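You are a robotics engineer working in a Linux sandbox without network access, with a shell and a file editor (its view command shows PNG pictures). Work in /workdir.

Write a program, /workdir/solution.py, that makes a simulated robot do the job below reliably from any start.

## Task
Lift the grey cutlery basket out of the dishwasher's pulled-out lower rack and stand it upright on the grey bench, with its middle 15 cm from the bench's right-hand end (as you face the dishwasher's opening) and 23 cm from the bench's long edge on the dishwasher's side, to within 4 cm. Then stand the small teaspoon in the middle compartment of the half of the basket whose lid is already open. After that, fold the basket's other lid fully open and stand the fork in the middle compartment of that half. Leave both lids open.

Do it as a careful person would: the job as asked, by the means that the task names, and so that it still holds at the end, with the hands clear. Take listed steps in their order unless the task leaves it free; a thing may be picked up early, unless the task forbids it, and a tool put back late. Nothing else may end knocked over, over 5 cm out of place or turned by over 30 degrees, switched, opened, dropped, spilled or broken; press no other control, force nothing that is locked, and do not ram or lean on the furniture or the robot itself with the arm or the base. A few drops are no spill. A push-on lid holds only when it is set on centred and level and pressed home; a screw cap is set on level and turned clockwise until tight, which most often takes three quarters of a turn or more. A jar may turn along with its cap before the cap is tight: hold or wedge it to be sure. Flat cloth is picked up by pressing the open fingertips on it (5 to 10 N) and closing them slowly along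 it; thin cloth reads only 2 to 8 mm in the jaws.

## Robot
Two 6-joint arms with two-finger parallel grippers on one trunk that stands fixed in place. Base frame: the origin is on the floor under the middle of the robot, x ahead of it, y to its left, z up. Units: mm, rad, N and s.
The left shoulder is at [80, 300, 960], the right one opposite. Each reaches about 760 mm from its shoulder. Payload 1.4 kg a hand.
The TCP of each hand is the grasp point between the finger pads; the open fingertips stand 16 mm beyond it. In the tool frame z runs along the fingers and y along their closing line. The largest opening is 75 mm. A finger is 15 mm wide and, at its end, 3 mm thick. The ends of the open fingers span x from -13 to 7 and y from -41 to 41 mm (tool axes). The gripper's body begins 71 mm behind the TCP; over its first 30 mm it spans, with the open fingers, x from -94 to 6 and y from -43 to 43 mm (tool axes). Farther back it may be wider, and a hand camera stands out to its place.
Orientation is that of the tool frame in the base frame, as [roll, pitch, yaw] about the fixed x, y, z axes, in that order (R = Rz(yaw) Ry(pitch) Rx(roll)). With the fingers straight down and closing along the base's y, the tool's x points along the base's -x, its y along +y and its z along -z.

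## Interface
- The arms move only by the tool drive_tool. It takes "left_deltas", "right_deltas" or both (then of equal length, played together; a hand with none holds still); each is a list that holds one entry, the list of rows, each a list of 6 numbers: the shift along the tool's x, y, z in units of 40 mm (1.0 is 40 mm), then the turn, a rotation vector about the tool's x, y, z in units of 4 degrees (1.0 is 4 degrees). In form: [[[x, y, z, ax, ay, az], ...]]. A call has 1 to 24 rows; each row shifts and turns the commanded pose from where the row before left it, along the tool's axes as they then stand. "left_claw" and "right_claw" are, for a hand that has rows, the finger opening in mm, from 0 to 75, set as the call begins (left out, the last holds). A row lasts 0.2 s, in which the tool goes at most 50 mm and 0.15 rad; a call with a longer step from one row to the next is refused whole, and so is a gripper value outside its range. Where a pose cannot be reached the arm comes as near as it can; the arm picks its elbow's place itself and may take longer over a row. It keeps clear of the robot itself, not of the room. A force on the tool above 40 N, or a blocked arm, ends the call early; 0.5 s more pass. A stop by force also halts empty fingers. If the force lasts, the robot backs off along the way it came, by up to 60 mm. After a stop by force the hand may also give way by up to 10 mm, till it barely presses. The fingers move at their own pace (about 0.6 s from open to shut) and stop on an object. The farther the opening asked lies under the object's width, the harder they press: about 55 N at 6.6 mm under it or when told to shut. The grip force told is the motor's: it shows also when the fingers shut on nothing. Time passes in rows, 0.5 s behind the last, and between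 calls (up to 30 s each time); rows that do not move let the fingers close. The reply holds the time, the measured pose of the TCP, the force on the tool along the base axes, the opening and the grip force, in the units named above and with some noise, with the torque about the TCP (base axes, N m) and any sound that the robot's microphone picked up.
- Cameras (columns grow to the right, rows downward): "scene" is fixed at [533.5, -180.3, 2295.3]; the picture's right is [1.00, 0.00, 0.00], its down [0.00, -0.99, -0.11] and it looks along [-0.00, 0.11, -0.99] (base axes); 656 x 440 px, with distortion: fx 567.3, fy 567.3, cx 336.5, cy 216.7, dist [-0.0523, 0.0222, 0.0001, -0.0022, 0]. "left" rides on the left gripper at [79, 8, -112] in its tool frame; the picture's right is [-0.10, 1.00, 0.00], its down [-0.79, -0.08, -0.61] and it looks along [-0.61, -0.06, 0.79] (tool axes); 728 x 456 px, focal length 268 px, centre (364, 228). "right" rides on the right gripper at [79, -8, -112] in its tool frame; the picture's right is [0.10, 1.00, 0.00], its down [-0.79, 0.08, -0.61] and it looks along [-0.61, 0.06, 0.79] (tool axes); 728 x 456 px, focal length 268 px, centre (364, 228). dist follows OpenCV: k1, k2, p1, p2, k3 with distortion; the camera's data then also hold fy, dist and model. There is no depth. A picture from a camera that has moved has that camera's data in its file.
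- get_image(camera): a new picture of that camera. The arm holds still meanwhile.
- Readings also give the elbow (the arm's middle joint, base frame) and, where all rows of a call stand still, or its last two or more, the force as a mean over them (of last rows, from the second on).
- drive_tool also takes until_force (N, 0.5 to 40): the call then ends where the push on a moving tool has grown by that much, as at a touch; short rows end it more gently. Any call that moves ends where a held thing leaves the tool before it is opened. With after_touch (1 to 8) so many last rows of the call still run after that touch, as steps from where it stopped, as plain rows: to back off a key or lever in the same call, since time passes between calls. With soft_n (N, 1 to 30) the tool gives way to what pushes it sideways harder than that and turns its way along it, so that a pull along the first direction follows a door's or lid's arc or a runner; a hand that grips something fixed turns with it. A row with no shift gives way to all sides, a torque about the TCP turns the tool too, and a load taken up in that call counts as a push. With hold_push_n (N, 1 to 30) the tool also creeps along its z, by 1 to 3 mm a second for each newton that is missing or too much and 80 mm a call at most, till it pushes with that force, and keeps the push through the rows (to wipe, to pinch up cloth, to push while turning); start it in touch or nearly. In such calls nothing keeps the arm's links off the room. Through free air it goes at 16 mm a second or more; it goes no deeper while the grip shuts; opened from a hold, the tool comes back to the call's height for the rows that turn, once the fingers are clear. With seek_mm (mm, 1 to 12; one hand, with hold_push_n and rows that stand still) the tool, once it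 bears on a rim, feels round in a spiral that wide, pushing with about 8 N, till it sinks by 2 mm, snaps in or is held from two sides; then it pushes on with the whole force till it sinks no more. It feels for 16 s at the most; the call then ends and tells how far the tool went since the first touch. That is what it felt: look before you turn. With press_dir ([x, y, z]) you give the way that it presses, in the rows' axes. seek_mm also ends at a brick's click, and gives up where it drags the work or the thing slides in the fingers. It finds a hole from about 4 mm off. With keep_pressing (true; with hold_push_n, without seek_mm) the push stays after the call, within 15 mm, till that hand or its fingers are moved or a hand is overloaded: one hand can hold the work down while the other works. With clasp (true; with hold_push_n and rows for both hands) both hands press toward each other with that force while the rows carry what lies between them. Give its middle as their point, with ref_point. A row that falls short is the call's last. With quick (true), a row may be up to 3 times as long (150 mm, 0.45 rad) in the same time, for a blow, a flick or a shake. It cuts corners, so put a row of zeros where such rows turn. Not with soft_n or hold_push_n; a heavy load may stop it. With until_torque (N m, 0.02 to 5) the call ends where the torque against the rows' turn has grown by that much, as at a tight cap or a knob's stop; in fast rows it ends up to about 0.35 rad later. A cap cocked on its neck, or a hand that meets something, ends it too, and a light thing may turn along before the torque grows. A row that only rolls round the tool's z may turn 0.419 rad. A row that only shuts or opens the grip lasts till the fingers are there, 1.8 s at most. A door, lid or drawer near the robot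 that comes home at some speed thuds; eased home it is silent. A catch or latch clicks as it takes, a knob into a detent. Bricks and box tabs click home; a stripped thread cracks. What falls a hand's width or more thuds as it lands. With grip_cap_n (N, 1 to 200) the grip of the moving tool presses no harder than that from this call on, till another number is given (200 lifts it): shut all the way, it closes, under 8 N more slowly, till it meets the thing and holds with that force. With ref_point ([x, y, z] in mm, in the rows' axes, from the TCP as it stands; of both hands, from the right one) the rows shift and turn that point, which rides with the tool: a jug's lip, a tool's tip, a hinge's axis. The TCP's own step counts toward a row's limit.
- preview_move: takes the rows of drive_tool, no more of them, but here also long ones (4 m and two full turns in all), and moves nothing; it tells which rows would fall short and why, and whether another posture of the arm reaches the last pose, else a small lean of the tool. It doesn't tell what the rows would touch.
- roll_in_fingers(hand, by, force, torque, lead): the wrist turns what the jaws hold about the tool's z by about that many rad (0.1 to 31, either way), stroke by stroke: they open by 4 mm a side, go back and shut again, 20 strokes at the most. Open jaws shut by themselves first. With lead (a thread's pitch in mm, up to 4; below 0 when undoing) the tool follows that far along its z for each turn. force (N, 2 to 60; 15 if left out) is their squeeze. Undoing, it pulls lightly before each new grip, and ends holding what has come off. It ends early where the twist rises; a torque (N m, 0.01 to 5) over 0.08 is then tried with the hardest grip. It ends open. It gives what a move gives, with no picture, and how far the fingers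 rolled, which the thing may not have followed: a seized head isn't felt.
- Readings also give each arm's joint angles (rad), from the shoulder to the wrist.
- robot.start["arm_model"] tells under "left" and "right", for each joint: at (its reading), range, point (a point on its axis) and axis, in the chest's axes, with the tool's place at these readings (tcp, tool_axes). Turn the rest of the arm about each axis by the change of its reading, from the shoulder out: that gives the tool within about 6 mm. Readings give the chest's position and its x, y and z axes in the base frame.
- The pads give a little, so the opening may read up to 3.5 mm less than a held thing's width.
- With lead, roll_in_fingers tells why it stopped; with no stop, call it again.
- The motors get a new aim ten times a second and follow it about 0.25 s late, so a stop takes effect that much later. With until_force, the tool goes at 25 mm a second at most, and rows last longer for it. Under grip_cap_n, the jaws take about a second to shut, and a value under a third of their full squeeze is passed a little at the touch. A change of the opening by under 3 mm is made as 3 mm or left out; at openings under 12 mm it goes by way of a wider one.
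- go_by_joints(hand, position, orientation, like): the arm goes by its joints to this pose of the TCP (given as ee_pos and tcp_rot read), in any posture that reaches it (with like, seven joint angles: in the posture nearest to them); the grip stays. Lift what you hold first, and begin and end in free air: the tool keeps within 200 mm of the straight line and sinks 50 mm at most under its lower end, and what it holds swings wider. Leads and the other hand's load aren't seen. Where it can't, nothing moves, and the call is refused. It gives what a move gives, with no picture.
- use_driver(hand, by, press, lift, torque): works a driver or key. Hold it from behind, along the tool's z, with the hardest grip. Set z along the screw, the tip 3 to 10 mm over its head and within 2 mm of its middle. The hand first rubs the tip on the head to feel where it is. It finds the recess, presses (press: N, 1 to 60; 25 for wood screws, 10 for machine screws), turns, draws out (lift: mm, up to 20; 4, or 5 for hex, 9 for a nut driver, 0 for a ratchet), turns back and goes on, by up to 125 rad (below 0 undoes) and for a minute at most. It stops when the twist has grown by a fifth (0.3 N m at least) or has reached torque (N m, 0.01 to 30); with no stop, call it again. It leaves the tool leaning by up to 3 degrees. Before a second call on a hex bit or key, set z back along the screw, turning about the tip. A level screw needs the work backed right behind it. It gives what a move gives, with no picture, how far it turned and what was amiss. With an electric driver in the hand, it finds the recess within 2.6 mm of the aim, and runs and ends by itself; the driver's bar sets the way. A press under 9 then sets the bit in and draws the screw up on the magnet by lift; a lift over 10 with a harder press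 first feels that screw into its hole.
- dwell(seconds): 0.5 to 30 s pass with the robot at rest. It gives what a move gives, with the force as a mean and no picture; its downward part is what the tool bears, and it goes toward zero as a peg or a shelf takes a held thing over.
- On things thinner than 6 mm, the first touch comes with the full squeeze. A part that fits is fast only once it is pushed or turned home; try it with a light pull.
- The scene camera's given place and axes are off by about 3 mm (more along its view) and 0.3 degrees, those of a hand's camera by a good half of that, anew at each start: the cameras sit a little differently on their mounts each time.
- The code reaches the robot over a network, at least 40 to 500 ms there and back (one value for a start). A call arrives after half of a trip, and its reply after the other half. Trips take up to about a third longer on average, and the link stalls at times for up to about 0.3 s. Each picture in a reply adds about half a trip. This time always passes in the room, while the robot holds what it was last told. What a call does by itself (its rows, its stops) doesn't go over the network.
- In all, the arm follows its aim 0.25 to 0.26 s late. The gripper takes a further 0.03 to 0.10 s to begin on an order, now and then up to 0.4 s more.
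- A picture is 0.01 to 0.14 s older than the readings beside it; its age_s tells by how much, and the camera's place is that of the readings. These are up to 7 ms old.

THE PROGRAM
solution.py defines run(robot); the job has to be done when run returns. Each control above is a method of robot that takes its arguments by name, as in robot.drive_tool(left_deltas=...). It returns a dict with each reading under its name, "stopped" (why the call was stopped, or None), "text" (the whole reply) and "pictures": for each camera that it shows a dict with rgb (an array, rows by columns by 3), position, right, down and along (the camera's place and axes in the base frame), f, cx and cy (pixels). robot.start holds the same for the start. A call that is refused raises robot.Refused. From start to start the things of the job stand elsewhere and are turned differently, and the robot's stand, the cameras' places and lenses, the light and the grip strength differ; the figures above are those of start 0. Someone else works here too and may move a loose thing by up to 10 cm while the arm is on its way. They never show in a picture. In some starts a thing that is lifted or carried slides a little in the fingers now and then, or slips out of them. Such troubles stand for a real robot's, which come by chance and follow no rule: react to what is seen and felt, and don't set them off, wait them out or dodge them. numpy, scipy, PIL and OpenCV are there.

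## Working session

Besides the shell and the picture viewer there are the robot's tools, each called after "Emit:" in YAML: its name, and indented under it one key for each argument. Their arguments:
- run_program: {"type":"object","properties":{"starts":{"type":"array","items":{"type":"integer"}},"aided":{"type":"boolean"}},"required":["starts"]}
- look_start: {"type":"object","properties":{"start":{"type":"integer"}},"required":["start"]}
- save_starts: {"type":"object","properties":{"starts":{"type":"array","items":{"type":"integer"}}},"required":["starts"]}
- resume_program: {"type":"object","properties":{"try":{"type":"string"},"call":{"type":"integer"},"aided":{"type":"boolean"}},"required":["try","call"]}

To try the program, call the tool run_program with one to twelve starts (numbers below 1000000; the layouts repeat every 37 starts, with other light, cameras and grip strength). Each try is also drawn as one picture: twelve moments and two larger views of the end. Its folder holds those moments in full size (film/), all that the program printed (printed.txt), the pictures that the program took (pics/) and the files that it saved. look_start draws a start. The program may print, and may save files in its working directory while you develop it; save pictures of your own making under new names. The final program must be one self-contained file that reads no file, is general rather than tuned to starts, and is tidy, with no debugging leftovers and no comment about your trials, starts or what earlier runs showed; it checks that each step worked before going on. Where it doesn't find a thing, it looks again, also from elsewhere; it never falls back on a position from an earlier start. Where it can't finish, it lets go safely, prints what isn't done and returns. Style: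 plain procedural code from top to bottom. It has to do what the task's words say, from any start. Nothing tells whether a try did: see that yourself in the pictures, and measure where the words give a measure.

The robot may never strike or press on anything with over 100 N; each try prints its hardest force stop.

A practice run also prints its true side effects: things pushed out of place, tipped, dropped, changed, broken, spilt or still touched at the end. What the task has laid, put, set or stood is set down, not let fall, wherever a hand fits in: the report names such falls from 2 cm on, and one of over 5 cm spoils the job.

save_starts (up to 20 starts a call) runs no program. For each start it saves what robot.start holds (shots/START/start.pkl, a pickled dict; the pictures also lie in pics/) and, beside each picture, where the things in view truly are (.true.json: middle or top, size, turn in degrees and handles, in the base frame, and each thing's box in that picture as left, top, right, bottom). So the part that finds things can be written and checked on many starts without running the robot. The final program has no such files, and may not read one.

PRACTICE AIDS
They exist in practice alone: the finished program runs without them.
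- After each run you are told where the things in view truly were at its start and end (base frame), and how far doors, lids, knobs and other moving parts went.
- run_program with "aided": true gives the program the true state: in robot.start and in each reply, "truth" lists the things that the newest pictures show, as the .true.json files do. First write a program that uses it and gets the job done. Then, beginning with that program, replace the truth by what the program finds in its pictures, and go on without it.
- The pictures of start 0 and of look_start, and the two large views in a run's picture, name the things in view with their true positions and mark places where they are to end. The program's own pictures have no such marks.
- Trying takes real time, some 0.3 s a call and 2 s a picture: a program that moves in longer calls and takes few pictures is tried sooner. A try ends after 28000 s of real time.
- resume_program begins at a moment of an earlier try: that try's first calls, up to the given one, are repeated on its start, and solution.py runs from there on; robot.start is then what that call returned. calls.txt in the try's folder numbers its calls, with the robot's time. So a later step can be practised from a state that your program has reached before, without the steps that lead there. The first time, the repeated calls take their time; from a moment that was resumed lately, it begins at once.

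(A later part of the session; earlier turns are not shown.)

```bash
cd /workdir && wc -l parts/* && cat parts/60_cutlery* 
```

```text
   61 parts/00_head.py
  124 parts/10_geometry.py
  276 parts/20_vision.py
  101 parts/25_cutlery.py
  212 parts/30_planning.py
  202 parts/40_motion.py
  232 parts/45_looking.py
  247 parts/50_basket.py
   61 parts/55_lids.py
  352 parts/60_cutlery.py
   62 parts/90_run.py
 1930 total
# ---------------------------------------------------------------- the cutlery

def piece_grips(places, slopes):
    """Tool poses in a lying piece's frame, with the fingertips and nothing else on the bench at places along it.

    The fingers point toward the head and down by the slopes.
    """
    place, slope, roll = combinations(places, np.array(slopes) * DEG, [np.pi, 0])
    grips = pose_of(np.c_[place, 0 * place, 7 * np.abs(np.cos(slope))], pointing(0 * slope, slope, roll)) @ pose_of(-FINGERTIP)
    balls = hand_balls(0)[16:]
    return grips[(apply_each(grips, balls[:, :3])[..., 2] - balls[:, 3] - 0.08 * norm(balls[:, :3] - FINGERTIP, axis=1)).min(1) > 0]


def end_grips(name):
    """Grips near the handle's end, from which the piece can be lowered into the basket."""
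    return piece_grips(END_GRIPS[name], [56, 48, 64, 74])


def relay_grips(name, places=RELAY_GRIPS):
    """Grips for laying or sliding the piece elsewhere."""
    return piece_grips(places[name], [48, 56, 64, 74, 82, 90, 98, 106, 116, 124, 132])


def on_bench(pose):
    return shifted(pose, [0, 0, BENCH_TOP - pose[2, 3]])


def head_of(name):
    return CUTLERY[name][-1] * [1, 0, 1]


def pick_marks(hand, name, places, grips):
    """Marks for taking or laying the piece at each place with each grip; at a pinch the fingers may push the other piece aside."""
    poses, skip = (places[:, None] @ grips).reshape(-1, 4, 4), CUTLERY if WORLD['setbacks'] > 3 else [name]
    return ease(hand, raised(poses, (-12, 40, 90)), obstacles(hand, skip=('bench', *skip)), 50).reshape(len(places), -1)


def poised(name, poses):
    """Tool poses from which the piece goes into the basket: over its half's rim, well away from lid and handle."""
    return shifted(poses, WORLD['basket'][:3, :3] @ [25 * HALF[name], 0, 150])


def plan_standing(hand, name, grip, rounds=3, slack=0):
    """The mark and the tool's pose in the basket's frame at which the piece, so gripped, stands best in its compartment.

    A try tells how the piece leans and is turned, and where its head is.
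    The head is aimed at the outer part of the compartment, because it tends to droop inward in the fingers.
    It counts against a pose if the hand's camera does not see the piece or the basket's handle on the way.
    With slack, for a basket that stands close to the robot, the piece may lean more and its head may stay higher.
    """
    boxes, load = obstacles(hand, skip=('bench',)), carried(name, grip)

    def rate(tries, first):
        rot = spin(tries[:, :3] * [1, 1, 0]) @ turn(2, tries[:, 2]) @ turn(1, np.pi / 2)
        poses = WORLD['basket'] @ pose_of(tries[:, 3:] * [HALF[name], 1, 1] - rot @ head_of(name), rot) @ grip
        ways = poses[:, None] if first else np.concatenate([raised(poses, range(0, 126, 25)), poised(name, poses[:, None])], 1)
        marks = ease(hand, ways, boxes, 24, load) - 5 * ~handle_in_view(hand, poised(name, poses)) - 3 * (grip[2, 0] < 0)
        twist = norm(spin_vector(poses[:, :3, :3] @ tool_aimed(hand)[:3, :3].T), axis=1) if ARM[hand]['holds'] else 0
        return marks - 10 * np.square(tries[:, :2]).sum(1) + 0.15 * tries[:, 3] - 0.2 * tries[:, 5] - rounds / 2 * twist, marks, poses

    low = np.array([-0.35, -0.35, -3.5, 46, -10, 7]) - slack * np.array([0.08, 0, 0, 0, 3, 0])
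    high = np.array([0.35, 0.35, 3.5, 58, 10, 17]) + slack * np.array([0.08, 0, 0, 0, 3, 8])
    mark, pose = search(rate, low, high, [0.08, 0.08, 0.25, 4, 5, 3], 2500 + 5000 * slack, rounds)
    return mark, inv(WORLD['basket']) @ pose


def standing_options(name):
    """(mark, hand, grip) for the ways to stand the piece in the basket that are about as good as the best, which is first."""
    options = [(plan_standing(hand, name, grip)[0], hand, grip) for hand in SIDE for grip in end_grips(name)]
    options.sort(key=lambda option: -option[0])
    return [option for option in options if option[0] > min(options[0][0] - 1.5, 9)]


def sight_held_piece(hand):
    """Looks how the piece sits in the hand, and notes that if it shows clearly; gives the picture."""
    name, grip = ARM[hand]['holds'], ARM[hand]['grip']
    check_grip(hand, name)
    cam = look(hand)
    tool = cam['pose'] @ inv(ARM[hand]['mount'])
    pose, strength = track_piece(cam, name, tool @ inv(grip), apply(grip, FINGERTIP), [7, 1.5, 0.5, 0.01, 0.004, 0.025])
    change = inv(tool @ inv(grip)) @ pose  #D
    print('in hand', round(float(strength), 2), change[:3, 3], spin_vector(change[:3, :3]) / DEG)  #D
    if strength > 0.4:
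        note_hold(hand, name, inv(pose) @ tool)
    return cam


def reach_for(hand, name, grip):
    """Sets the open fingers down on the bench on both sides of the piece."""
    park(other(hand))
    lying = WORLD['lying'][name]
    over = shifted(lying @ grip, [0, 0, 70])
    set_claw(hand, 75)
    cam = look_from(hand, (over @ ARM[hand]['mount'])[:3, 3], apply(lying, CUTLERY[name][[0, -1]] * [1.1, 0, 1]), joints_to_reach(hand, over))
    finds = [pose for merit, kind, pose in find_cutlery(cam, lying[:3, 3], 130, 7) if kind == name and merit > 0.22]
    if not finds:
        del WORLD['lying'][name]
        raise Setback('the %s is not where it was' % name)
    WORLD['lying'][name] = lying = finds[0]
    print(name, 'seen', lying[:3, 3], heading(lying[:, 0]) / DEG)  #D
    if pick_marks(hand, name, lying[None], grip[None]).max() < 0:
        raise Setback('the %s cannot be taken that way' % name)
    travel(hand, shifted(lying @ grip, [0, 0, 45]), claw=50)
    glide(hand, shifted(lying @ grip, [0, 0, 24]), step=12, within=1.5)
    lying, strength = track_piece(look(hand), name, WORLD['lying'].pop(name), np.zeros(3), [4, 3, 1.5, 1e-3, 1e-3, 0.03])
    print(name, 'tracked', lying[:3, 3], heading(lying[:, 0]) / DEG, strength)  #D
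    if strength < 0.06:
        raise Setback('the %s is not where it was' % name)
    glide(hand, shifted(lying @ grip, [0, 0, 14]), step=12, within=1.5)
    sink_to_touch(hand, 48, BENCH_TOP + grip[2, 3])
    show(hand, 'touch')  #D
    print('sits', (inv(lying) @ tool_now(hand))[:3, 3], grip[:3, 3])  #D


def pick_up(hand, name, grip, skew=np.eye(4)):
    """Takes the piece from the bench."""
    reach_for(hand, name, skew @ grip)
    take_hold(hand, name, grip)
    glide(hand, shifted(tool_aimed(hand), [0, 0, 80]), step=12)
    check_grip(hand, name, fresh=True)
    sight_held_piece(hand)


def lay_down(hand, place):
    name, pose = ARM[hand]['holds'], place @ ARM[hand]['grip']
    travel(hand, shifted(pose, [0, 0, 60]))
    glide(hand, shifted(pose, [0, 0, 22]), step=12)
    check_grip(hand, name)
    sink_to_touch(hand, 60, pose[2, 3])
    let_go(hand, 40)
    WORLD['lying'][name] = place
    glide(hand, shifted(tool_aimed(hand), [0, 0, 70]), step=15, within=None)


def taking_marks(hand, name, places=RELAY_GRIPS):
    """For each relay grip, the best mark for taking the piece where it lies, and the skew at which the hand comes for it.

    The closing fingers turn the piece by that skew and may roll it over, so a skew never gets a good mark.
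    """
    lying, grips, angles = WORLD['lying'][name], relay_grips(name, places), np.arange(-45, 46, 15)[:, None]
    tips = (grips @ pose_of(FINGERTIP))[:, :3, 3]
    skews = upright(tips, angles * DEG) @ pose_of(-tips)
    marks = pick_marks(hand, name, lying[None], (skews @ grips).reshape(-1, 4, 4)).reshape(len(angles), -1)
    room = room_to_stand(name, lying @ skews.reshape(-1, 4, 4)).reshape(marks.shape)
    marks = np.minimum(marks, np.where(angles, 11, 36)) - 0.1 * np.abs(angles) - np.maximum(min(room_to_stand(name, lying[None])[0], 5) - room, 0)
    return marks.max(0), skews[marks.argmax(0), range(len(grips))]


def best_relay(name, places, ready):
    """The mark, hand, grip, skew and place for laying the piece at one of the places; ready marks each for what follows."""
    lying, grips, plans = WORLD['lying'][name], relay_grips(name), []
    awkward = 8 * np.abs(grips[:, 0, 2]) + 3 * ((grips @ pose_of(FINGERTIP))[:, 0, 3] > -40) + whim(len(grips))
    for hand in SIDE:
        taking, skews = taking_marks(hand, name)
        laying = np.minimum(pick_marks(hand, name, places, grips), 36)
        marks = np.minimum(np.minimum(taking, laying), ready[:, None])
        worth = marks + 0.3 * (taking + laying) + 0.7 * np.minimum(ready, 50)[:, None] - awkward - 100 * (marks < 3)
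        place, grip = np.unravel_index(np.argmax(worth - 0.02 * norm(places[:, None, :3, 3] - lying[:3, 3], axis=2)), worth.shape)
        plans.append((marks[place, grip], hand, grips[grip], skews[grip], places[place]))
    return max(plans, key=lambda plan: plan[0])


def free_places(name, step, turn_step):
    """Poses on the bench with room for the piece."""
    x, y, yaw = combinations(np.arange(60, 480, step), np.arange(60, 700, step), np.arange(0, 360, turn_step) * DEG)
    places = WORLD['bench'] @ upright(np.c_[x, y, 0 * x], yaw)
    return places[room_to_stand(name, places) > 36]


def ready_places(name, options):
    """The places from which one of the options takes the piece most easily, and their marks."""
    places = free_places(name, 15, 5)
    marks = np.max([pick_marks(hand, name, places, grip[None])[:, 0] for _, hand, grip in options[:3]], 0)
    best = np.argsort(-marks)[:150]
    return places[best], marks[best]


def plan_relay(name, places, ready):
    """Like best_relay; where no grip will do for that, for a place on the way."""
    direct = best_relay(name, places, ready)
    if direct[0] > min(10, 0.5 * ready.max()):
        return direct
    midway, grips = free_places(name, 60, 30), relay_grips(name)
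    onward = [np.minimum(pick_marks(hand, name, midway, grips), np.minimum(pick_marks(hand, name, places, grips), ready[:, None]).max(0))
              for hand in SIDE]
    return max(direct, best_relay(name, midway, np.max(onward, (0, 2)) - 4), key=lambda plan: plan[0])


def plan_slide(name):
    """The mark, hand, grip and shift for sliding the piece out of a tight spot, held by whatever part of it is free."""
    lying, grips, plans = WORLD['lying'][name], relay_grips(name, SLIDE_GRIPS), []
    way, far = combinations(np.arange(0, 360, 15) * DEG, [45, 80, 120])
    shifts = (far * [np.cos(way), np.sin(way), 0 * way]).T[:, None] * np.linspace(0, 1, 9)[:, None]
    places = shifted(on_bench(lying), shifts)
    gaps = gaps_round(name, places.reshape(-1, 4, 4)).reshape(*places.shape[:2], -1)
    rubbing = np.maximum(np.minimum(gaps[:, :1], 4) - gaps, 0).max((1, 2))
    onward = np.max([pick_marks(hand, name, places[:, -1], relay_grips(name)) for hand in SIDE], (0, 2))
    gain = np.clip(onward, -40, 30) + 0.5 * np.minimum(gaps[:, -1].min(1), 60) - 5 * rubbing - 0.05 * far
    for hand in SIDE:
        taking, skews = taking_marks(hand, name, SLIDE_GRIPS)
        handy = whim(len(grips)) - 8 * np.abs(grips[:, 0, 2])
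        for k in np.argsort(-np.minimum(taking, 15) - handy / 3)[:6]:
            poses = shifted(lying @ skews[k] @ grips[k], shifts[:, ::2])
            ways = np.concatenate([poses, shifted(poses[:, -1:], [0, 0, 70])], 1)
            marks = np.minimum(ease(hand, ways, obstacles(hand, skip=('bench', name)), 40), taking[k])
            worth = 2 * np.minimum(marks, 15) + 10 * np.minimum(marks - 3, 0) + gain + handy[k]
            plans.append((worth.max(), marks[worth.argmax()], hand, skews[k] @ grips[k], shifts[worth.argmax(), -1]))
    return max(plans, key=lambda plan: plan[0])[1:]


def slide_piece(hand, name, grip, shift):
    """Draws the piece along the bench; it has to be looked for afterwards."""
    reach_for(hand, name, grip)
    if set_claw(hand, 0) < EMPTY:
        raise Setback('the %s hand does not hold the %s' % (hand, name))
    show(hand, 'pinched')  #D
    glide(hand, shifted(tool_aimed(hand), [0, 0, lag(hand) + 4]), within=None)
    glide(hand, shifted(tool_aimed(hand), shift), step=8, within=None)
    show(hand, 'slid')  #D
    let_go(hand, 40)
    glide(hand, shifted(tool_aimed(hand), [0, 0, 70]), step=15, within=None)


def move_piece(name, options):
    """Brings the piece to, or toward, a place from which one of the standing options can take it."""
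    mark, hand, grip, skew, place = plan_relay(name, *ready_places(name, options))
    print('relay', name, mark, hand, place[:3, 3], heading(place[:, 0]) / DEG, grip[:3, 2], heading(skew[:, 0]) / DEG)  #D
    covered = room_to_stand(name, on_bench(WORLD['lying'][name])[None])[0] < -2
    if mark < 4 or covered:
        sliding, *slide = plan_slide(name)
        print('slide', covered, sliding, slide[0], apply(slide[1], FINGERTIP), slide[1][:3, 2], slide[2])  #D
        if sliding > (0 if covered else max(mark + 2, 0)):
            return slide_piece(slide[0], name, *slide[1:])
    if mark < 0:
        del WORLD['lying'][name]
        raise Setback('the %s is out of reach' % name)
    pick_up(hand, name, grip, skew)
    lay_down(hand, place)


def make_room(name, first_stand):
    """Lays the piece elsewhere if the basket would be set down on it, or would make it hard to take."""
    later = {'basket': WORLD['stand'], 'lids': BOTH_OPEN, 'standing': {'teaspoon': -1} if name == 'fork' else {}}
    feet, balls = (inv([first_stand, WORLD['stand']]), np.array([(81, 113, 30)] * 2)), balls_of(name)[:, :3]
    room = box_distance(feet, apply(WORLD['lying'][name], balls)).min()
    now = max(taking_marks(hand, name)[0].max() for hand in SIDE)
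    then = max(supposing(later, taking_marks, hand, name)[0].max() for hand in SIDE)
    print('room for', name, now, then, room)  #D
    if room < 12 or then < min(now - 5, 18):
        places = supposing(later, free_places, name, 60, 30)
        ready = np.max([supposing(later, pick_marks, hand, name, places, relay_grips(name)) for hand in SIDE], (0, 2))
        free = np.minimum(room_to_stand(name, places), box_distance(feet, apply_each(places, balls)).min(1))
        mark, hand, grip, skew, place = best_relay(name, places, np.minimum(ready, free) - 10)
        print('early relay', name, mark, hand, place[:3, 3], heading(place[:, 0]) / DEG, grip[:3, 2], heading(skew[:, 0]) / DEG)  #D
        if mark > (0 if room < 12 else then):
            pick_up(hand, name, grip, skew)
            lay_down(hand, place)
        elif room < 0:
            raise Setback('the %s lies where the basket is to stand' % name)


def poise_piece(hand):
    """Brings the held piece over its compartment; gives the tool's pose in the basket's frame at which it will stand there."""
    name = ARM[hand]['holds']
    within_basket = plan_standing(hand, name, ARM[hand]['grip'])[1]
    measure_basket(hand, poised(name, WORLD['basket'] @ within_basket))
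    check_grip(hand, name)
    travel(hand, poised(name, WORLD['basket'] @ within_basket))
    cam = sight_held_piece(hand)
    if handle_in_view(hand, tool_now(hand)[None])[0]:
        confirm_basket(cam, 0.5)
    for slack in range(3):
        mark, within_basket = plan_standing(hand, name, ARM[hand]['grip'], 6, slack)
        print('standing', mark, within_basket[:3, 3], slack)  #D
        if mark > 4:
            break
    if mark < -3:
        raise Setback('the %s does not fit in as it is held' % name)
    if apart(poised(name, WORLD['basket'] @ within_basket), tool_aimed(hand), 100) > 25:
        travel(hand, poised(name, WORLD['basket'] @ within_basket), within=None)
    glide(hand, shifted(WORLD['basket'] @ within_basket, [0, 0, 135]), step=12)
    if handle_in_view(hand, tool_now(hand)[None])[0]:
        note_basket(look(hand), 0.5)
    return within_basket


def foot_in_basket(hand):
    return apply(inv(WORLD['basket']) @ held_pose(hand), head_of(ARM[hand]['holds']))


def lower_piece(hand, pose):
    """Lowers the held piece, head first, to the floor of its compartment, or nearly so where the arm goes no deeper."""
    name, highest = ARM[hand]['holds'], 26
    check_grip(hand, name)
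    try:
        for height in (125, 90, 50, 15):
            glide(hand, shifted(pose, [0, 0, height]), step=10, within=1.5 if height > 50 else None)
            show(hand, 'foot %s' % foot_in_basket(hand))  #D
            if lag(hand) > 12:
                raise Setback('the %s meets something on its way in' % name)
        rest = foot_in_basket(hand)[2] - 8
        sink_to_touch(hand, rest + 42, tool_now(hand)[2, 3] - rest)
    except OutOfReach:
        highest = 38 + WORLD['setbacks']
    show(hand, 'touch %s %s' % (foot_in_basket(hand), highest))  #D
    x, y, z = foot_in_basket(hand)
    if abs(x - 41 * HALF[name]) > 38 or abs(y) > 28 or not -12 < z < highest:
        raise Setback('the %s is not on the floor of its compartment' % name)


def put_in_basket(hand):
    """Stands the held piece in its compartment; if it slips out over that, with its head still high, it is looked for."""
    name = ARM[hand]['holds']
    try:
        lower_piece(hand, WORLD['basket'] @ poise_piece(hand))
    except Setback:
        x, y, _ = foot_in_basket(hand)
        slipped = NOW[hand + '_opening'] < EMPTY or 'left the tool' in str(NOW['stopped'])
        if not slipped or abs(x - 50 * HALF[name]) > 50 or abs(y) > 30:
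            raise
        print('The %s slipped out of the fingers over its compartment.' % name)
        show(hand, 'slipped %s' % foot_in_basket(hand))  #D
    height = foot_in_basket(hand)[2]
    above = shifted(tool_aimed(hand), [0, 0, max(140 - height, 0)])
    let_go(hand, 24)
    glide(hand, above, step=10, within=None)
    if height < 80 or not find_piece(name):
        WORLD['standing'][name] = HALF[name]


def stand_piece(name):
    """Sees to it that the piece stands in the middle compartment of its half."""
    relaid = False
    for _ in range(5):
        if name in WORLD['standing']:
            return
        find_missing_pieces()
        if name not in WORLD['lying']:
            raise Setback('the %s is not to be seen on the bench' % name)
        place_basket()
        options = standing_options(name)
        marks = np.minimum([pick_marks(hand, name, WORLD['lying'][name][None], grip[None]).max() for _, hand, grip in options], 30)
        print(name, 'options', ' '.join('%.0f%s%.0f/%.0f%s' % (m, h[0], np.arcsin(-g[2, 2]) / DEG, apply(g, FINGERTIP)[0], 'u' if g[2, 0] < 0 else '') for m, h, g in options), np.array(marks))  #D
        able = marks > (3 if relaid else 12)
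        if able.any():
            _, hand, grip = options[np.argmax(marks + 2 * np.array([option[0] for option in options]) + whim(len(options)) + 100 * able)]
            pick_up(hand, name, grip)
            put_in_basket(hand)
        else:
            move_piece(name, options)
            relaid = True
    raise Setback('the %s is not in the basket' % name)
```

```bash
cd /workdir && cat parts/55_lids* parts/90_run* parts/00_head*; cat dev/mk.sh
```

```text
# ---------------------------------------------------------------- the lids

def plan_sweep(hand, half):
    """The mark and the tool poses of the best way for the hand's shut fingers to come under the lid's tab and sweep it open."""
    basket, start = WORLD['basket'], WORLD['lids'][half]
    tips = [apply(hinge(basket, half, start), [[TAB_END + 22, 0, -26], [TAB_END - 6, 0, -25], [TAB_END - 6, 0, 8]])]
    tips += [apply(hinge(basket, half, angle), [[LID_WIDTH + 1, 0, 0]]) for angle in np.linspace(min(start + 0.3, LID_OPEN), LID_OPEN, 6)]
    tips += [apply(hinge(basket, half, LID_OPEN), [[TAB_END, 0, -45]])]
    around, close = around_basket(hand), supposing({'lids': BOTH_OPEN}, obstacles, hand)

    def rate(tries, _):
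        skew, pitch, roll = tries.T
        rot = basket[:3, :3] @ pointing(np.pi * (half > 0) + skew, pitch, roll)
        ways = pose_of(np.vstack(tips) - (rot @ FINGERTIP)[:, None], rot[:, None])
        marks = ease(hand, ways[:, [0, 1, 5, -2, -1]], around, 0)
        able = marks > -15
        if able.any():
            marks[able] = np.minimum(marks[able], 4 * ease(hand, ways[able][:, [1, 3, 5, -2]], close, 0, tips=False))
        worth = np.minimum(marks, 30) - 30 * pitch - 8 * np.maximum(np.cos(roll), 0) - 15 * np.abs(skew) + 10 * np.minimum(marks - 8, 0)
        return worth, marks - 4 * np.abs(skew) - 100 * (marks < 0), ways

    return search(rate, [-1.25, 0, -3.5], [1.25, 0.6, 3.5], [0.12, 0.08, 0.2], 2000, 4)


def plan_lid(half):
    """The mark, the tool poses and the hand for opening the lid."""
    return max(((*plan_sweep(hand, half), hand) for hand in SIDE), key=lambda option: option[0])


def sweep_lid(half):
    """Measures the lid, and sweeps it open; the last picture is taken from just in front of its tab."""
    _, way, hand = plan_lid(half)
    measure_lid(hand, way[0], half)
    if is_open(half):
        return
    mark, way = plan_sweep(hand, half)
    print('lid plan', mark, hand, (inv(WORLD['basket']) @ way[0])[:3, 2] * 57, way[0][2, 0])  #D
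    if mark < -20:
        raise Setback('the lid is out of reach')
    set_claw(hand, 0)
    travel(hand, way[0], within=1.5)
    way = shifted(way, sight_lid(hand, half))
    glide(hand, way[1], step=8, within=1.5)
    glide(hand, way[2:-1], step=6, within=None)
    show(hand, 'swept')  #D
    WORLD['lids'][half] = LID_OPEN
    glide(hand, way[-1], step=12, within=None)


def open_lid(half):
    """Sees to it that the lid of the half stands fully open."""
    for _ in range(6):
        place_basket()
        if is_open(half):
            (_, pose), hand = min(((viewpoint(hand, *side_view(half), AT_WORK), hand) for hand in SIDE), key=lambda option: option[0][0])
            measure_lid(hand, pose, half)
            if is_open(half):
                return
        else:
            sweep_lid(half)
    raise Setback('the lid is not fully open')
# ---------------------------------------------------------------- the job

def get_bearings():
    """Surveys the room, calibrates both arms, and notes where the cutlery lies."""
    survey()
    for hand in SIDE:
        look(hand)
    find_missing_pieces()


def check_the_end():
    """Makes sure that the lids are still open and the basket in its place."""
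    for half in (1, -1):
        open_lid(half)
    place_basket()


def recover():
    for hand in SIDE:
        for _ in range(3):
            try:
                come_free(hand)
                break
            except Exception as trouble:
                print('While coming free:', trouble)


def attempt(step, *args):
    """Runs a step, and after a setback again; tells whether it was done."""
    for setbacks in range(10):
        WORLD['setbacks'] = setbacks
        try:
            if any(arm['holds'] for arm in ARM.values()):
                raise Setback('a hand is not free')
            step(*args)
            return True
        except Exception as trouble:
            print('Setback:', trouble)
            _note(trouble)  #D
            recover()
    return False


def run(robot):
    NOW.update(robot.start)
    WORLD.update(robot=robot, aside=0, lying={}, standing={}, lids={1: 0, -1: LID_OPEN})
    for hand in SIDE:
        mount = inv(read_pose(hand)) @ camera_of(robot.start, hand)['pose']
        ARM[hand] = {'offset': np.zeros(6), 'sightings': [], 'mount': mount, 'claw': 75, 'holds': None, 'load': NO_LOAD, 'trail': []}
        rest_where_it_is(hand)
    steps = [('find the dishwasher, the basket and the bench', get_bearings),
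             ('stand the basket on the bench', place_basket),
             ('see that the first lid is open', open_lid, -1),
             ('stand the teaspoon in the basket', stand_piece, 'teaspoon'),
             ('open the second lid', open_lid, 1),
             ('stand the fork in the basket', stand_piece, 'fork'),
             ('check the result', check_the_end)]
    while steps and attempt(*steps[0][1:]):
        steps.pop(0)
    for hand in SIDE:
        attempt(park, hand)
    print('Not done: ' + '; '.join(step[0] for step in steps) if steps else 'Done.')
"""Moves the cutlery basket from the dishwasher to the bench and stands the teaspoon and the fork in it.

Lengths are in mm, angles in rad, and a pose is a 4 x 4 matrix in the robot's base frame.
"""
import cv2
import numpy as np
from numpy.linalg import inv, norm
from scipy.optimize import least_squares
from scipy.spatial.transform import Rotation

DEG = np.pi / 180

# The robot.
SIDE = {'left': -1, 'right': 1}
UPPER_ARM, FOREARM, WRIST_LINK, HAND_LINK = 264, np.array([245., 0, 60]), 74, np.array([44, 0, 166.3])
JOINT_LOW = np.array([-2.583, -1.536, 0.035, -1.536, 0.035, -2.059])
JOINT_HIGH = np.array([3.019, 2.059, 3.054, 1.536, 3.107, 2.059])
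FRICTION = np.array([0.12, 0.33, 0.3, 0.22, 0.24, 0.27]) * DEG
FINGERTIP = np.array([-3., 0, 16])
EMPTY, ON_EDGE = 0.35, 4  # openings read with nothing in the jaws, and with cutlery that has rolled onto its edge
OFFSET_SPREAD = np.array([0.6, 3, 4, 5, 2, 3]) * DEG
PARKED = np.array([0, -45, 112, 78, 90, 0]) * DEG
AT_WORK = np.array([0, 28, 103, 49, 90, 0]) * DEG

# The furniture.
BENCH_TOP, BENCH_WIDTH = 710, 730
RACK_FLOOR, RACK_GRIP = 837, np.array([(0, y, 1020) for y in range(-84, 85, 14)])

# The basket, in its own frame: origin under its middle, y along its handle, x toward the half that is shut at first.
BAR_MIDDLE, BAR_BOW, POST = 213.3, 13.5, 106.5
HANDLE = np.array([(0, y, BAR_MIDDLE - BAR_BOW * (y / POST) ** 2) for y in range(-102, 103, 17)])
FROM_ABOVE = [10, 10, 1, 0.01, 0.01, 0.1]  # how far a first guess from the scene camera may be off
HINGE, LID_WIDTH, LID_THICKNESS, TAB_END = (12, 128), 70, 3.4, 79
LID_OPEN, LID_NEARLY_OPEN = 86 * DEG, 79 * DEG
BOTH_OPEN = {1: LID_OPEN, -1: LID_OPEN}
LIFT, HOP, SKIM, SAG, DRAW_BACK, LEANS = 200, 45, 12, 30, 40, np.array([0, 3, 6, 8]) * DEG

# The cutlery as it lies, from the handle's end to the head: place along it, half width, height of its edge.
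CUTLERY = {
    'teaspoon': np.array([[-70, 2.5, 4], [-67, 4.5, 3.5], [-56, 5, 3], [-40, 4.8, 4], [-10, 3.2, 9], [12, 2.6, 13], [20, 2.8, 11.5],
                          [24, 4.8, 10.5], [30, 11, 9], [38, 14.2, 8.5], [46, 14.7, 8.5], [55, 13.2, 8.5], [63, 9.8, 9], [68, 5.5, 9],
                          [70, 1, 8.5]]),
    'fork': np.array([[-97.5, 2.3, 5], [-94, 6, 4.5], [-80, 6.3, 3], [-50, 6.2, 5.5], [-20, 4.8, 9.5], [5, 3.2, 12], [15, 3.7, 13],
                      [25, 7, 12], [35, 11, 10], [45, 12.7, 6.5], [60, 13, 2.5], [80, 12.2, 10], [97.5, 10.7, 21]]),
}
END_GRIPS, RELAY_GRIPS = {'teaspoon': [-48], 'fork': [-72, -56]}, {'teaspoon': [-48, -25], 'fork': [-56, -25]}
SLIDE_GRIPS = {'teaspoon': [-58, -40, -20, 0, 15, 46], 'fork': [-85, -60, -35, -10, 10, 42]}
HALF = {'teaspoon': -1, 'fork': 1}

NO_LOAD = np.zeros((0, 4))
NOW, ARM, WORLD = {}, {}, {}  # the newest readings, each arm's state, and what is known of the room


class Setback(Exception):
    """A step did not go as it should."""


class OutOfReach(Setback):
    """The arm cannot go where it is sent."""


#!/bin/bash
# mk.sh [extra files]: development build
cd /workdir; python3 - "$@" <<'P'
import glob,sys
open('solution.py','w').write('\n\n\n'.join(open(f).read().strip('\n') for f in sorted(glob.glob('parts/[0-9]*.py'))+sys.argv[1:]+['dev/log_tail.py'])+'\n')
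P
python3 -m py_compile solution.py
```

```bash
cd /workdir && cat parts/40_motion* parts/45_looking*
```

```text
# ---------------------------------------------------------------- moving

def read_pose(hand):
    return pose_of(NOW[hand + '_ee_pos'], Rotation.from_euler('xyz', NOW[hand + '_tcp_rot']).as_matrix())


def read_joints(hand):
    q = joints_for(hand, read_pose(hand))
    return q if np.isfinite(q).all() else np.delete(NOW[hand + '_joint angles'], 2)


def true_tool(hand, q):
    return tool_at(hand, q + ARM[hand]['offset'])


def joints_to_reach(hand, poses):
    return joints_for(hand, poses) - ARM[hand]['offset']


def tool_now(hand):
    return true_tool(hand, read_joints(hand))


def tool_aimed(hand):
    return true_tool(hand, ARM[hand]['aim'])


def rest_where_it_is(hand):
    ARM[hand].update(sent=read_pose(hand), aim=read_joints(hand), bias=np.zeros(6), lean=np.zeros(6))


def drive(hand, way, claw=None, **options):
    """Plays sets of joint angles as rows, with allowances for sag and friction."""
    arm = ARM[hand]
    if claw is not None:
        arm['claw'], options[hand + '_claw'] = claw, float(claw)
    rows = []
    for q in way:
        arm['lean'] = np.where(np.abs(q - arm['aim']) > 0.001, np.sign(q - arm['aim']), arm['lean'])
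        command = np.clip(q + arm['bias'] + FRICTION * arm['lean'], JOINT_LOW + 0.002, JOINT_HIGH - 0.002)
        for pose in between(arm['sent'], tool_at(hand, command), 45, 0.14):
            move = inv(arm['sent']) @ pose
            rows.append(np.r_[move[:3, 3] / 40, spin_vector(move[:3, :3]) / (4 * DEG)].tolist())
            arm['sent'] = pose
        arm['aim'] = q
    for first in range(0, len(rows), 24):
        NOW.update(WORLD['robot'].drive_tool(**{hand + '_deltas': [rows[first:first + 24]]}, **options))
        if NOW['stopped'] or 'out of reach' in NOW['text']:
            rest_where_it_is(hand)
            arm['trail'] += list(way[:norm(way - arm['aim'], axis=1).argmin()])
            if NOW['stopped']:
                raise Setback('the %s arm was %s' % (hand, NOW['stopped']))
            raise OutOfReach('the %s arm falls short' % hand)
    arm['trail'] += list(way)


def apart(first, second, lever):
    """How far two poses differ; a turn counts as much as it moves the lever's end."""
    miss = inv(first) @ second
    return max(norm(miss[:3, 3]), lever * norm(spin_vector(miss[:3, :3])))


def settle(hand, within):
    """Leads the soft arm on till its readings are at the aim, unless it presses on something."""
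    arm = ARM[hand]
    for _ in range(4):
        if apart(tool_aimed(hand), tool_now(hand), 100) < within or norm(NOW[hand + '_force']) > 22:
            return
        error = arm['aim'] - read_joints(hand)
        arm['lean'] = np.where(np.abs(error) > 0.0015, np.sign(error), arm['lean'])
        arm['bias'] = np.clip(arm['bias'] + 0.9 * error, -0.1, 0.1)
        drive(hand, [arm['aim']])


def glide(hand, poses, step=25.0, within=2.0, claw=None):
    """Moves the tool in straight lines through the poses."""
    stops = [tool_aimed(hand)] + list(np.reshape(poses, (-1, 4, 4)))
    way = joints_to_reach(hand, np.concatenate([between(a, b, step) for a, b in zip(stops, stops[1:])]))
    if not np.isfinite(way).all() or (way < JOINT_LOW - 0.03).any() or (way > JOINT_HIGH + 0.03).any():
        raise OutOfReach('the %s arm cannot follow the line' % hand)
    drive(hand, way, claw)
    if within:
        settle(hand, within)


def travel(hand, goal, within=3.0, claw=None):
    """Goes through free air to a tool pose or to a set of joint angles."""
    goal = goal if np.ndim(goal) == 1 else joints_to_reach(hand, goal)
    vias = route(hand, ARM[hand]['aim'], goal) if np.isfinite(goal).all() else None
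    if vias is None:
        raise Setback('the %s arm finds no free way' % hand)
    stops = [ARM[hand]['aim']] + vias
    if not ARM[hand]['holds']:
        ARM[hand]['trail'] = stops[:1]
    drive(hand, np.concatenate([joint_way(a, b, 55) for a, b in zip(stops, stops[1:])]), claw)
    if apart(ARM[hand]['sent'], read_pose(hand), 400) > 18:
        rest_where_it_is(hand)
        raise Setback('the %s arm has not come where it was sent' % hand)
    if within:
        settle(hand, within)


def set_claw(hand, claw, **options):
    drive(hand, [ARM[hand]['aim']] * 3, claw, **options)
    return NOW[hand + '_opening']


def park(hand):
    parked = PARKED - [WORLD['aside'], 0, 0, 0, 0, 0]
    if np.abs(ARM[hand]['aim'] - parked).max() > 0.02:
        travel(hand, parked, within=None)
        ARM[hand]['trail'] = []


def lag(hand):
    """How far the tool stays above its aim."""
    return tool_now(hand)[2, 3] - tool_aimed(hand)[2, 3]


def sink_to_touch(hand, most, expected=np.inf, firmly=5.0):
    """Lowers the hand till it no longer follows its aim and a push from below is felt.

    At first, and well above the height at which the tool is expected to stop, it may be only friction that holds it.
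    """
    likely, force = min(tool_now(hand)[2, 3] - 4, expected + 7), NOW[hand + '_force'][2]
    for _ in range(int(most / 4)):
        before = lag(hand)
        glide(hand, shifted(tool_aimed(hand), [0, 0, -4]), within=None)
        felt = tool_now(hand)[2, 3] < likely and NOW[hand + '_force'][2] > 2.6
        if lag(hand) > (min(max(firmly, before + 2.6), 3 * firmly + 1) if felt else 18) or NOW[hand + '_force'][2] > force + 15:
            return
    raise Setback('the %s hand meets nothing below it' % hand)


def check_grip(hand, name, fresh=False):
    """Gives the step up if the jaws are not as wide as the thing.

    Freshly taken cutlery that has rolled onto its edge is put up with only after several setbacks.
    """
    least, most = (8, 26) if name == 'basket' else (ON_EDGE if fresh and WORLD['setbacks'] < 5 else EMPTY, 18)
    if not least < NOW[hand + '_opening'] < most:
        raise Setback('the %s hand does not hold the %s: it is %.1f mm open' % (hand, name, NOW[hand + '_opening']))


def note_hold(hand, name, grip):
    """Notes what the hand holds, and how: grip is the tool's pose in the thing's frame."""
    ARM[hand].update(holds=name, grip=grip, load=carried(name, grip))


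def take_hold(hand, name, grip):
    set_claw(hand, 0)
    check_grip(hand, name, fresh=True)
    note_hold(hand, name, grip)
    ARM[hand].update(approach=ARM[hand]['trail'], trail=[ARM[hand]['aim']])


def let_go(hand, claw):
    """Stops pressing, then opens the hand."""
    ARM[hand].update(aim=read_joints(hand), lean=np.zeros(6))
    drive(hand, [ARM[hand]['aim']] * 2)
    ARM[hand].update(holds=None, load=NO_LOAD, trail=[])
    set_claw(hand, claw)


def held_pose(hand):
    return tool_now(hand) @ inv(ARM[hand]['grip'])


def retrace(hand, keep):
    """Takes the arm back along its trail, of which so many places are kept; it joins the trail where that first came near."""
    trail = ARM[hand]['trail']
    if keep < len(trail):
        away = np.array([apart(tool_at(hand, q), read_pose(hand), 100) for q in trail[keep:]])
        drive(hand, trail[keep - 1:keep + np.argmax(away < away.min() + 10)][::-1])
        ARM[hand]['trail'] = trail[:keep]


def come_free(hand):
    """Puts back what the hand still holds, and draws the hand back till it has room."""
    arm, stopped = ARM[hand], NOW.get('stopped')
    if arm['holds'] and set_claw(hand, 0) > EMPTY:
        heights = tool_at(hand, np.array(arm['trail']))[:, 2, 3]
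        retrace(hand, np.argmax(heights >= min(heights[0] + 35, heights.max())) + 1)
        sink_to_touch(hand, 90, heights[0])
        let_go(hand, 45)
        arm['trail'] = arm['approach']
    arm.update(holds=None, load=NO_LOAD)
    if arm['claw'] == 0 and NOW[hand + '_opening'] > EMPTY:
        set_claw(hand, 45)
    if arm['trail']:
        trail = np.array(arm['trail'] + [arm['aim']])
        gaps = clearance(hand, trail, obstacles(hand), max(arm['claw'], 28))
        if gaps[-1] < 10 and arm['claw'] < 28:
            set_claw(hand, 28)
        away = norm(tool_at(hand, trail)[:, :3, 3] - read_pose(hand)[:3, 3], axis=1) >= 30 * bool(stopped)
        roomy = np.flatnonzero(away & (gaps > 25))
        retrace(hand, roomy[-1] + 1 if len(roomy) else gaps.argmax() + 1)
    arm['trail'] = []


def other(hand):
    return 'left' if hand == 'right' else 'right'
# ---------------------------------------------------------------- looking

def calibrate(hand):
    """Fits the offsets of the arm's joints to all that its camera has seen of the room's edges."""
    arm = ARM[hand]
    q, seen, weight = (np.array(column) for column in zip(*arm['sightings']))

    def misfit(offset):
        twist = spin_vector(seen @ tool_at(hand, q + offset)[:, :3, :3].transpose(0, 2, 1))
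        stray = tool_at(hand, AT_WORK + offset)[:3, 3] - tool_at(hand, AT_WORK)[:3, 3]
        return np.r_[(weight @ twist[..., None]).ravel(), offset / OFFSET_SPREAD, stray / 6]
    arm['offset'] = least_squares(misfit, arm['offset'], loss='soft_l1', f_scale=1.5).x


def look(hand):
    """A picture from the hand's camera; it also improves the arm's calibration, unless the arm is loaded."""
    arm = ARM[hand]
    cam = camera_of(WORLD['robot'].get_image(camera=hand), hand)
    read = cam['pose'] @ inv(arm['mount'])
    q = joints_for(hand, read)
    hide_hand(cam, read, NOW[hand + '_opening'])
    cam['pose'] = true_tool(hand, q) @ arm['mount']
    if not len(arm['load']):
        twist, doubt = camera_twist(cam, room_yaws())
        weight = inv(np.linalg.cholesky(doubt + np.eye(3) * (0.25 * DEG) ** 2))
        arm['sightings'].append((q, spin(twist) @ true_tool(hand, q)[:3, :3], weight))
        calibrate(hand)
    cam['pose'] = true_tool(hand, q) @ arm['mount']
    return cam


def room_yaws():
    return [heading(WORLD[name][:, 0]) for name in ('washer', 'bench')]


def viewpoint(hand, eye, points, near):
    """The cost and the tool's pose for a picture of the points from about the given place, in a posture like the near one."""
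    mount, random, count = ARM[hand]['mount'], np.random.default_rng(len(ARM[hand]['sightings']) + WORLD['setbacks']), 6000
    eyes = eye + random.normal(size=(count, 3)) * random.uniform(10, 90, (count, 1))
    way = unit(points.mean(0) - eyes)
    rot = pointing(heading(way.T), -np.arcsin(way[:, 2]), random.uniform(-np.pi, np.pi, count)) @ turn(1, random.uniform(0.1, 0.4, count))
    poses = pose_of(eyes - rot @ mount[:3, 3], rot)
    x, y, z = np.moveaxis((points - eyes[:, None]) @ rot @ mount[:3, :3], -1, 0)
    outside = np.maximum(np.maximum(np.abs(x / z) - 1.1, np.abs(y / z + 0.47) - 0.3), 0).max(1)
    q, stray = joints_to_reach(hand, poses), norm(eyes - eye, axis=1) / 70
    unlike = np.nan_to_num(norm(q - (near if np.isfinite(near).all() else AT_WORK), axis=1))
    cost = stray + stray ** 2 / 2 + unlike + 50 * outside + 200 * (joint_room(q) < 4 * DEG)
    likely = np.argsort(cost)[:500]
    room = ease(hand, poses[likely, None], obstacles(hand), ARM[hand]['claw'], ARM[hand]['load'])
    cost = cost[likely] + np.maximum(35 - room, 0) / 6 + 200 * (room < 15)
    return cost.min(), poses[likely[cost.argmin()]]


def look_from(hand, eye, points, near):
    cost, pose = viewpoint(hand, eye, points, near)
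    if cost > 200:
        raise Setback('the %s arm finds no place to look from' % hand)
    travel(hand, pose, within=None)
    return look(hand)


def scene_picture():
    cam = camera_of(WORLD['robot'].get_image(camera='scene'), 'scene')
    cam['pose'] = WORLD.setdefault('scene camera', cam['pose'])
    return cam


def look_from_above():
    """A picture from the scene camera, with both arms out of the way."""
    for hand in SIDE:
        park(hand)
    return scene_picture()


def survey():
    """Finds the dishwasher, the bench and the basket, and squares the scene camera with them."""
    for _ in range(3):
        cam = look_from_above()
        for squared in (False, True):
            found = find_dishwasher(cam)
            bench = find_bench(cam, found[0]) if found else None
            if bench is None:
                break
            WORLD.update(washer=found[0], basket=found[1], bench=bench)
            if squared:
                return
            cam['pose'][:3, :3] = spin(camera_twist(cam, room_yaws())[0]) @ cam['pose'][:3, :3]
    raise Setback('the dishwasher, the basket or the bench is not in sight')


def spot_basket(cam):
    """Takes the basket's place from the scene camera's picture; tells whether it showed it."""
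    for floor in (BENCH_TOP, RACK_FLOOR):
        for handle in teal_bars(cam, HANDLE, floor):
            basket = fit_basket(cam, facing(handle, 0, WORLD['basket'][:3, 0]), FROM_ABOVE) if floor_under(handle[:3, 3]) == floor else None
            if basket is not None:
                WORLD['basket'] = upright(basket[:3, 3], heading(basket[:, 0]))
                return True
    return False


def floor_under(place):
    """The height at which a basket would stand at the place: in the lower rack or on the open bench, else None."""
    x, y, _ = apply(inv(WORLD['washer']), place)
    if abs(x) < 300 and y < 138:
        return RACK_FLOOR if -400 < y < -40 else None
    return BENCH_TOP if within_bench(place) > 0 else None


def find_basket():
    """Finds the basket from above, in the rack or on the bench; if it does not show, the arms are parked differently."""
    for _ in range(4):
        if spot_basket(look_from_above()):
            return
        WORLD['aside'] = 65 * DEG - WORLD['aside']
    raise Setback('the basket is not to be seen standing anywhere')


def note_basket(cam, trust=1.0):
    """Takes the basket's pose from a hand's picture; tells whether it showed the basket about where it should be.

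    Of a small change, only the trusted part is taken over.
    """
    found = fit_basket(cam, WORLD['basket'], [14, 14, 10, 0.004, 0.004, 0.02])
    print('basket seen', None if found is None else (found - WORLD['basket'])[:3, 3], np.array(getattr(fit_basket, 'info', [0])[:3]) * [100, 100, 1])  #D
    if found is None or norm((found - WORLD['basket'])[:2, 3]) > 35:
        return False
    change = (found - WORLD['basket'])[:3, 3]
    WORLD['basket'] = shifted(found, (trust - 1) * change * (norm(change) < 20))
    return True


def handle_in_view(hand, poses):
    """Whether the hand's camera has most of the basket's handle broadside before it from each of the tool poses."""
    basket = inv(poses @ ARM[hand]['mount']) @ WORLD['basket']
    points = apply_each(basket, HANDLE)
    x, y, z = np.moveaxis(points, -1, 0)
    broadside = np.abs(np.sum(unit(points[:, 6]) * basket[:, :3, 1], 1)) < 0.7
    return broadside & (((np.abs(x) < 1.25 * z) & (-0.78 * z < y) & (y < -0.05 * z)).mean(1) > 0.68)


def confirm_basket(cam, trust=1.0):
    """Like note_basket; where the basket is not in its place, sees from above where it is, and gives the step up."""
    if not note_basket(cam, trust):
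        spot_basket(scene_picture())
        raise Setback('the %s hand does not see the basket where it was' % cam['name'])


def side_view(half):
    """A place from which to look at one half of the basket, and the points that should be in the picture."""
    points = [(x, y, z) for x, z in ((0, 215), (half * 75, 128)) for y in (-115, 115)]
    eye = np.array([(200, 0, 300), (240, 50, 260), (180, -50, 370)])[WORLD['setbacks'] % 3] * [half, 1, 1]
    return apply(WORLD['basket'], eye), apply(WORLD['basket'], points)


def measure_basket(hand, pose, half=None):
    """Measures the basket from the side of one half, with the camera of a hand that is bound for the pose; gives the picture."""
    near = joints_to_reach(hand, pose)
    half = half or min((1, -1), key=lambda side: viewpoint(hand, *side_view(side), near)[0])
    cam = look_from(hand, *side_view(half), near)
    confirm_basket(cam)
    return cam


def measure_lid(hand, pose, half):
    """Like measure_basket; notes the angle of that half's lid."""
    cam = measure_basket(hand, pose, half)
    angle, fit = lid_angle(cam, WORLD['basket'], half)
    print('lid', half, angle / DEG, fit, apply(inv(WORLD['basket']), cam['pose'][:3, 3]))  #D
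    if fit < 0.3:
        raise Setback('the lid is not to be seen clearly')
    WORLD['lids'][half] = min(angle, LID_OPEN) * (angle > 5 * DEG)


def sight_lid(hand, half):
    """Corrects the basket's place by a close look at one of its lids; gives the correction.

    A lid that should be in plain view and is not means that the basket may have been moved.
    """
    cam, lid = look(hand), hinge(WORLD['basket'], half, WORLD['lids'][half])
    shift = lid_shift(cam, lid)
    print('eye over lid', apply(inv(lid), cam['pose'][:3, 3]))  #D
    if shift is None:
        if apply(inv(lid), cam['pose'][:3, 3])[2] > 40 and WORLD['setbacks'] < 2:
            raise Setback('the lid is not where it was')
        shift = np.zeros(3)
    WORLD['basket'] = shifted(WORLD['basket'], shift)
    return shift


def is_open(half):
    return WORLD['lids'][half] > LID_NEARLY_OPEN


def find_piece(name):
    """Looks for the piece on the bench, first from above, then from nearby with a hand's camera; tells whether it is there."""
    def leads(finds, least):
        known = [pose[:3, 3] for kind, pose in WORLD['lying'].items() if kind != name]
        return [pose[:3, 3] for merit, kind, pose in sorted(finds, key=lambda find: -find[0] - 0.2 * (find[1] == name))
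                if merit > least and all(norm(pose[:3, 3] - place) > 35 for place in known)]

    places, tried = leads(find_cutlery(look_from_above(), np.array([330, 0]), 520, 0.1), 0.11)[:3], []
    places += list(apply(WORLD['bench'], [(x, y, 0) for y in (450, 620, 260, 80) for x in (90, 320)]))
    while places and len(tried) < 16:
        place = places.pop(0)
        if sum(norm(place - before) < 40 for before in tried) > 1:
            continue
        tried.append(place)
        hand = 'left' if place[1] > -60 else 'right'
        park(other(hand))
        square = place + np.array([(-115, 0, 0), (115, 0, 0), (0, -115, 0), (0, 115, 0)])
        try:
            finds = find_cutlery(look_from(hand, place + [0, 0, 300], square, AT_WORK), place, 200, 6)
        except Setback:
            continue
        seen = {kind: pose for merit, kind, pose in finds[::-1] if merit > 0.26}
        WORLD['lying'].update({kind: pose for kind, pose in seen.items() if kind == name or kind in missing_pieces()})
        print('find', name, place, [(kind, round(merit, 2), pose[:2, 3].round()) for merit, kind, pose in finds if merit > 0.08])  #D
        if name in seen:
            return True
        places = leads(finds, 0.2)[:1] + places + leads(finds, 0.11)[:1]
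    return False


def missing_pieces():
    return [name for name in CUTLERY if name not in WORLD['lying'] and name not in WORLD['standing']]


def find_missing_pieces():
    for name in CUTLERY:
        if name in missing_pieces():
            find_piece(name)
```

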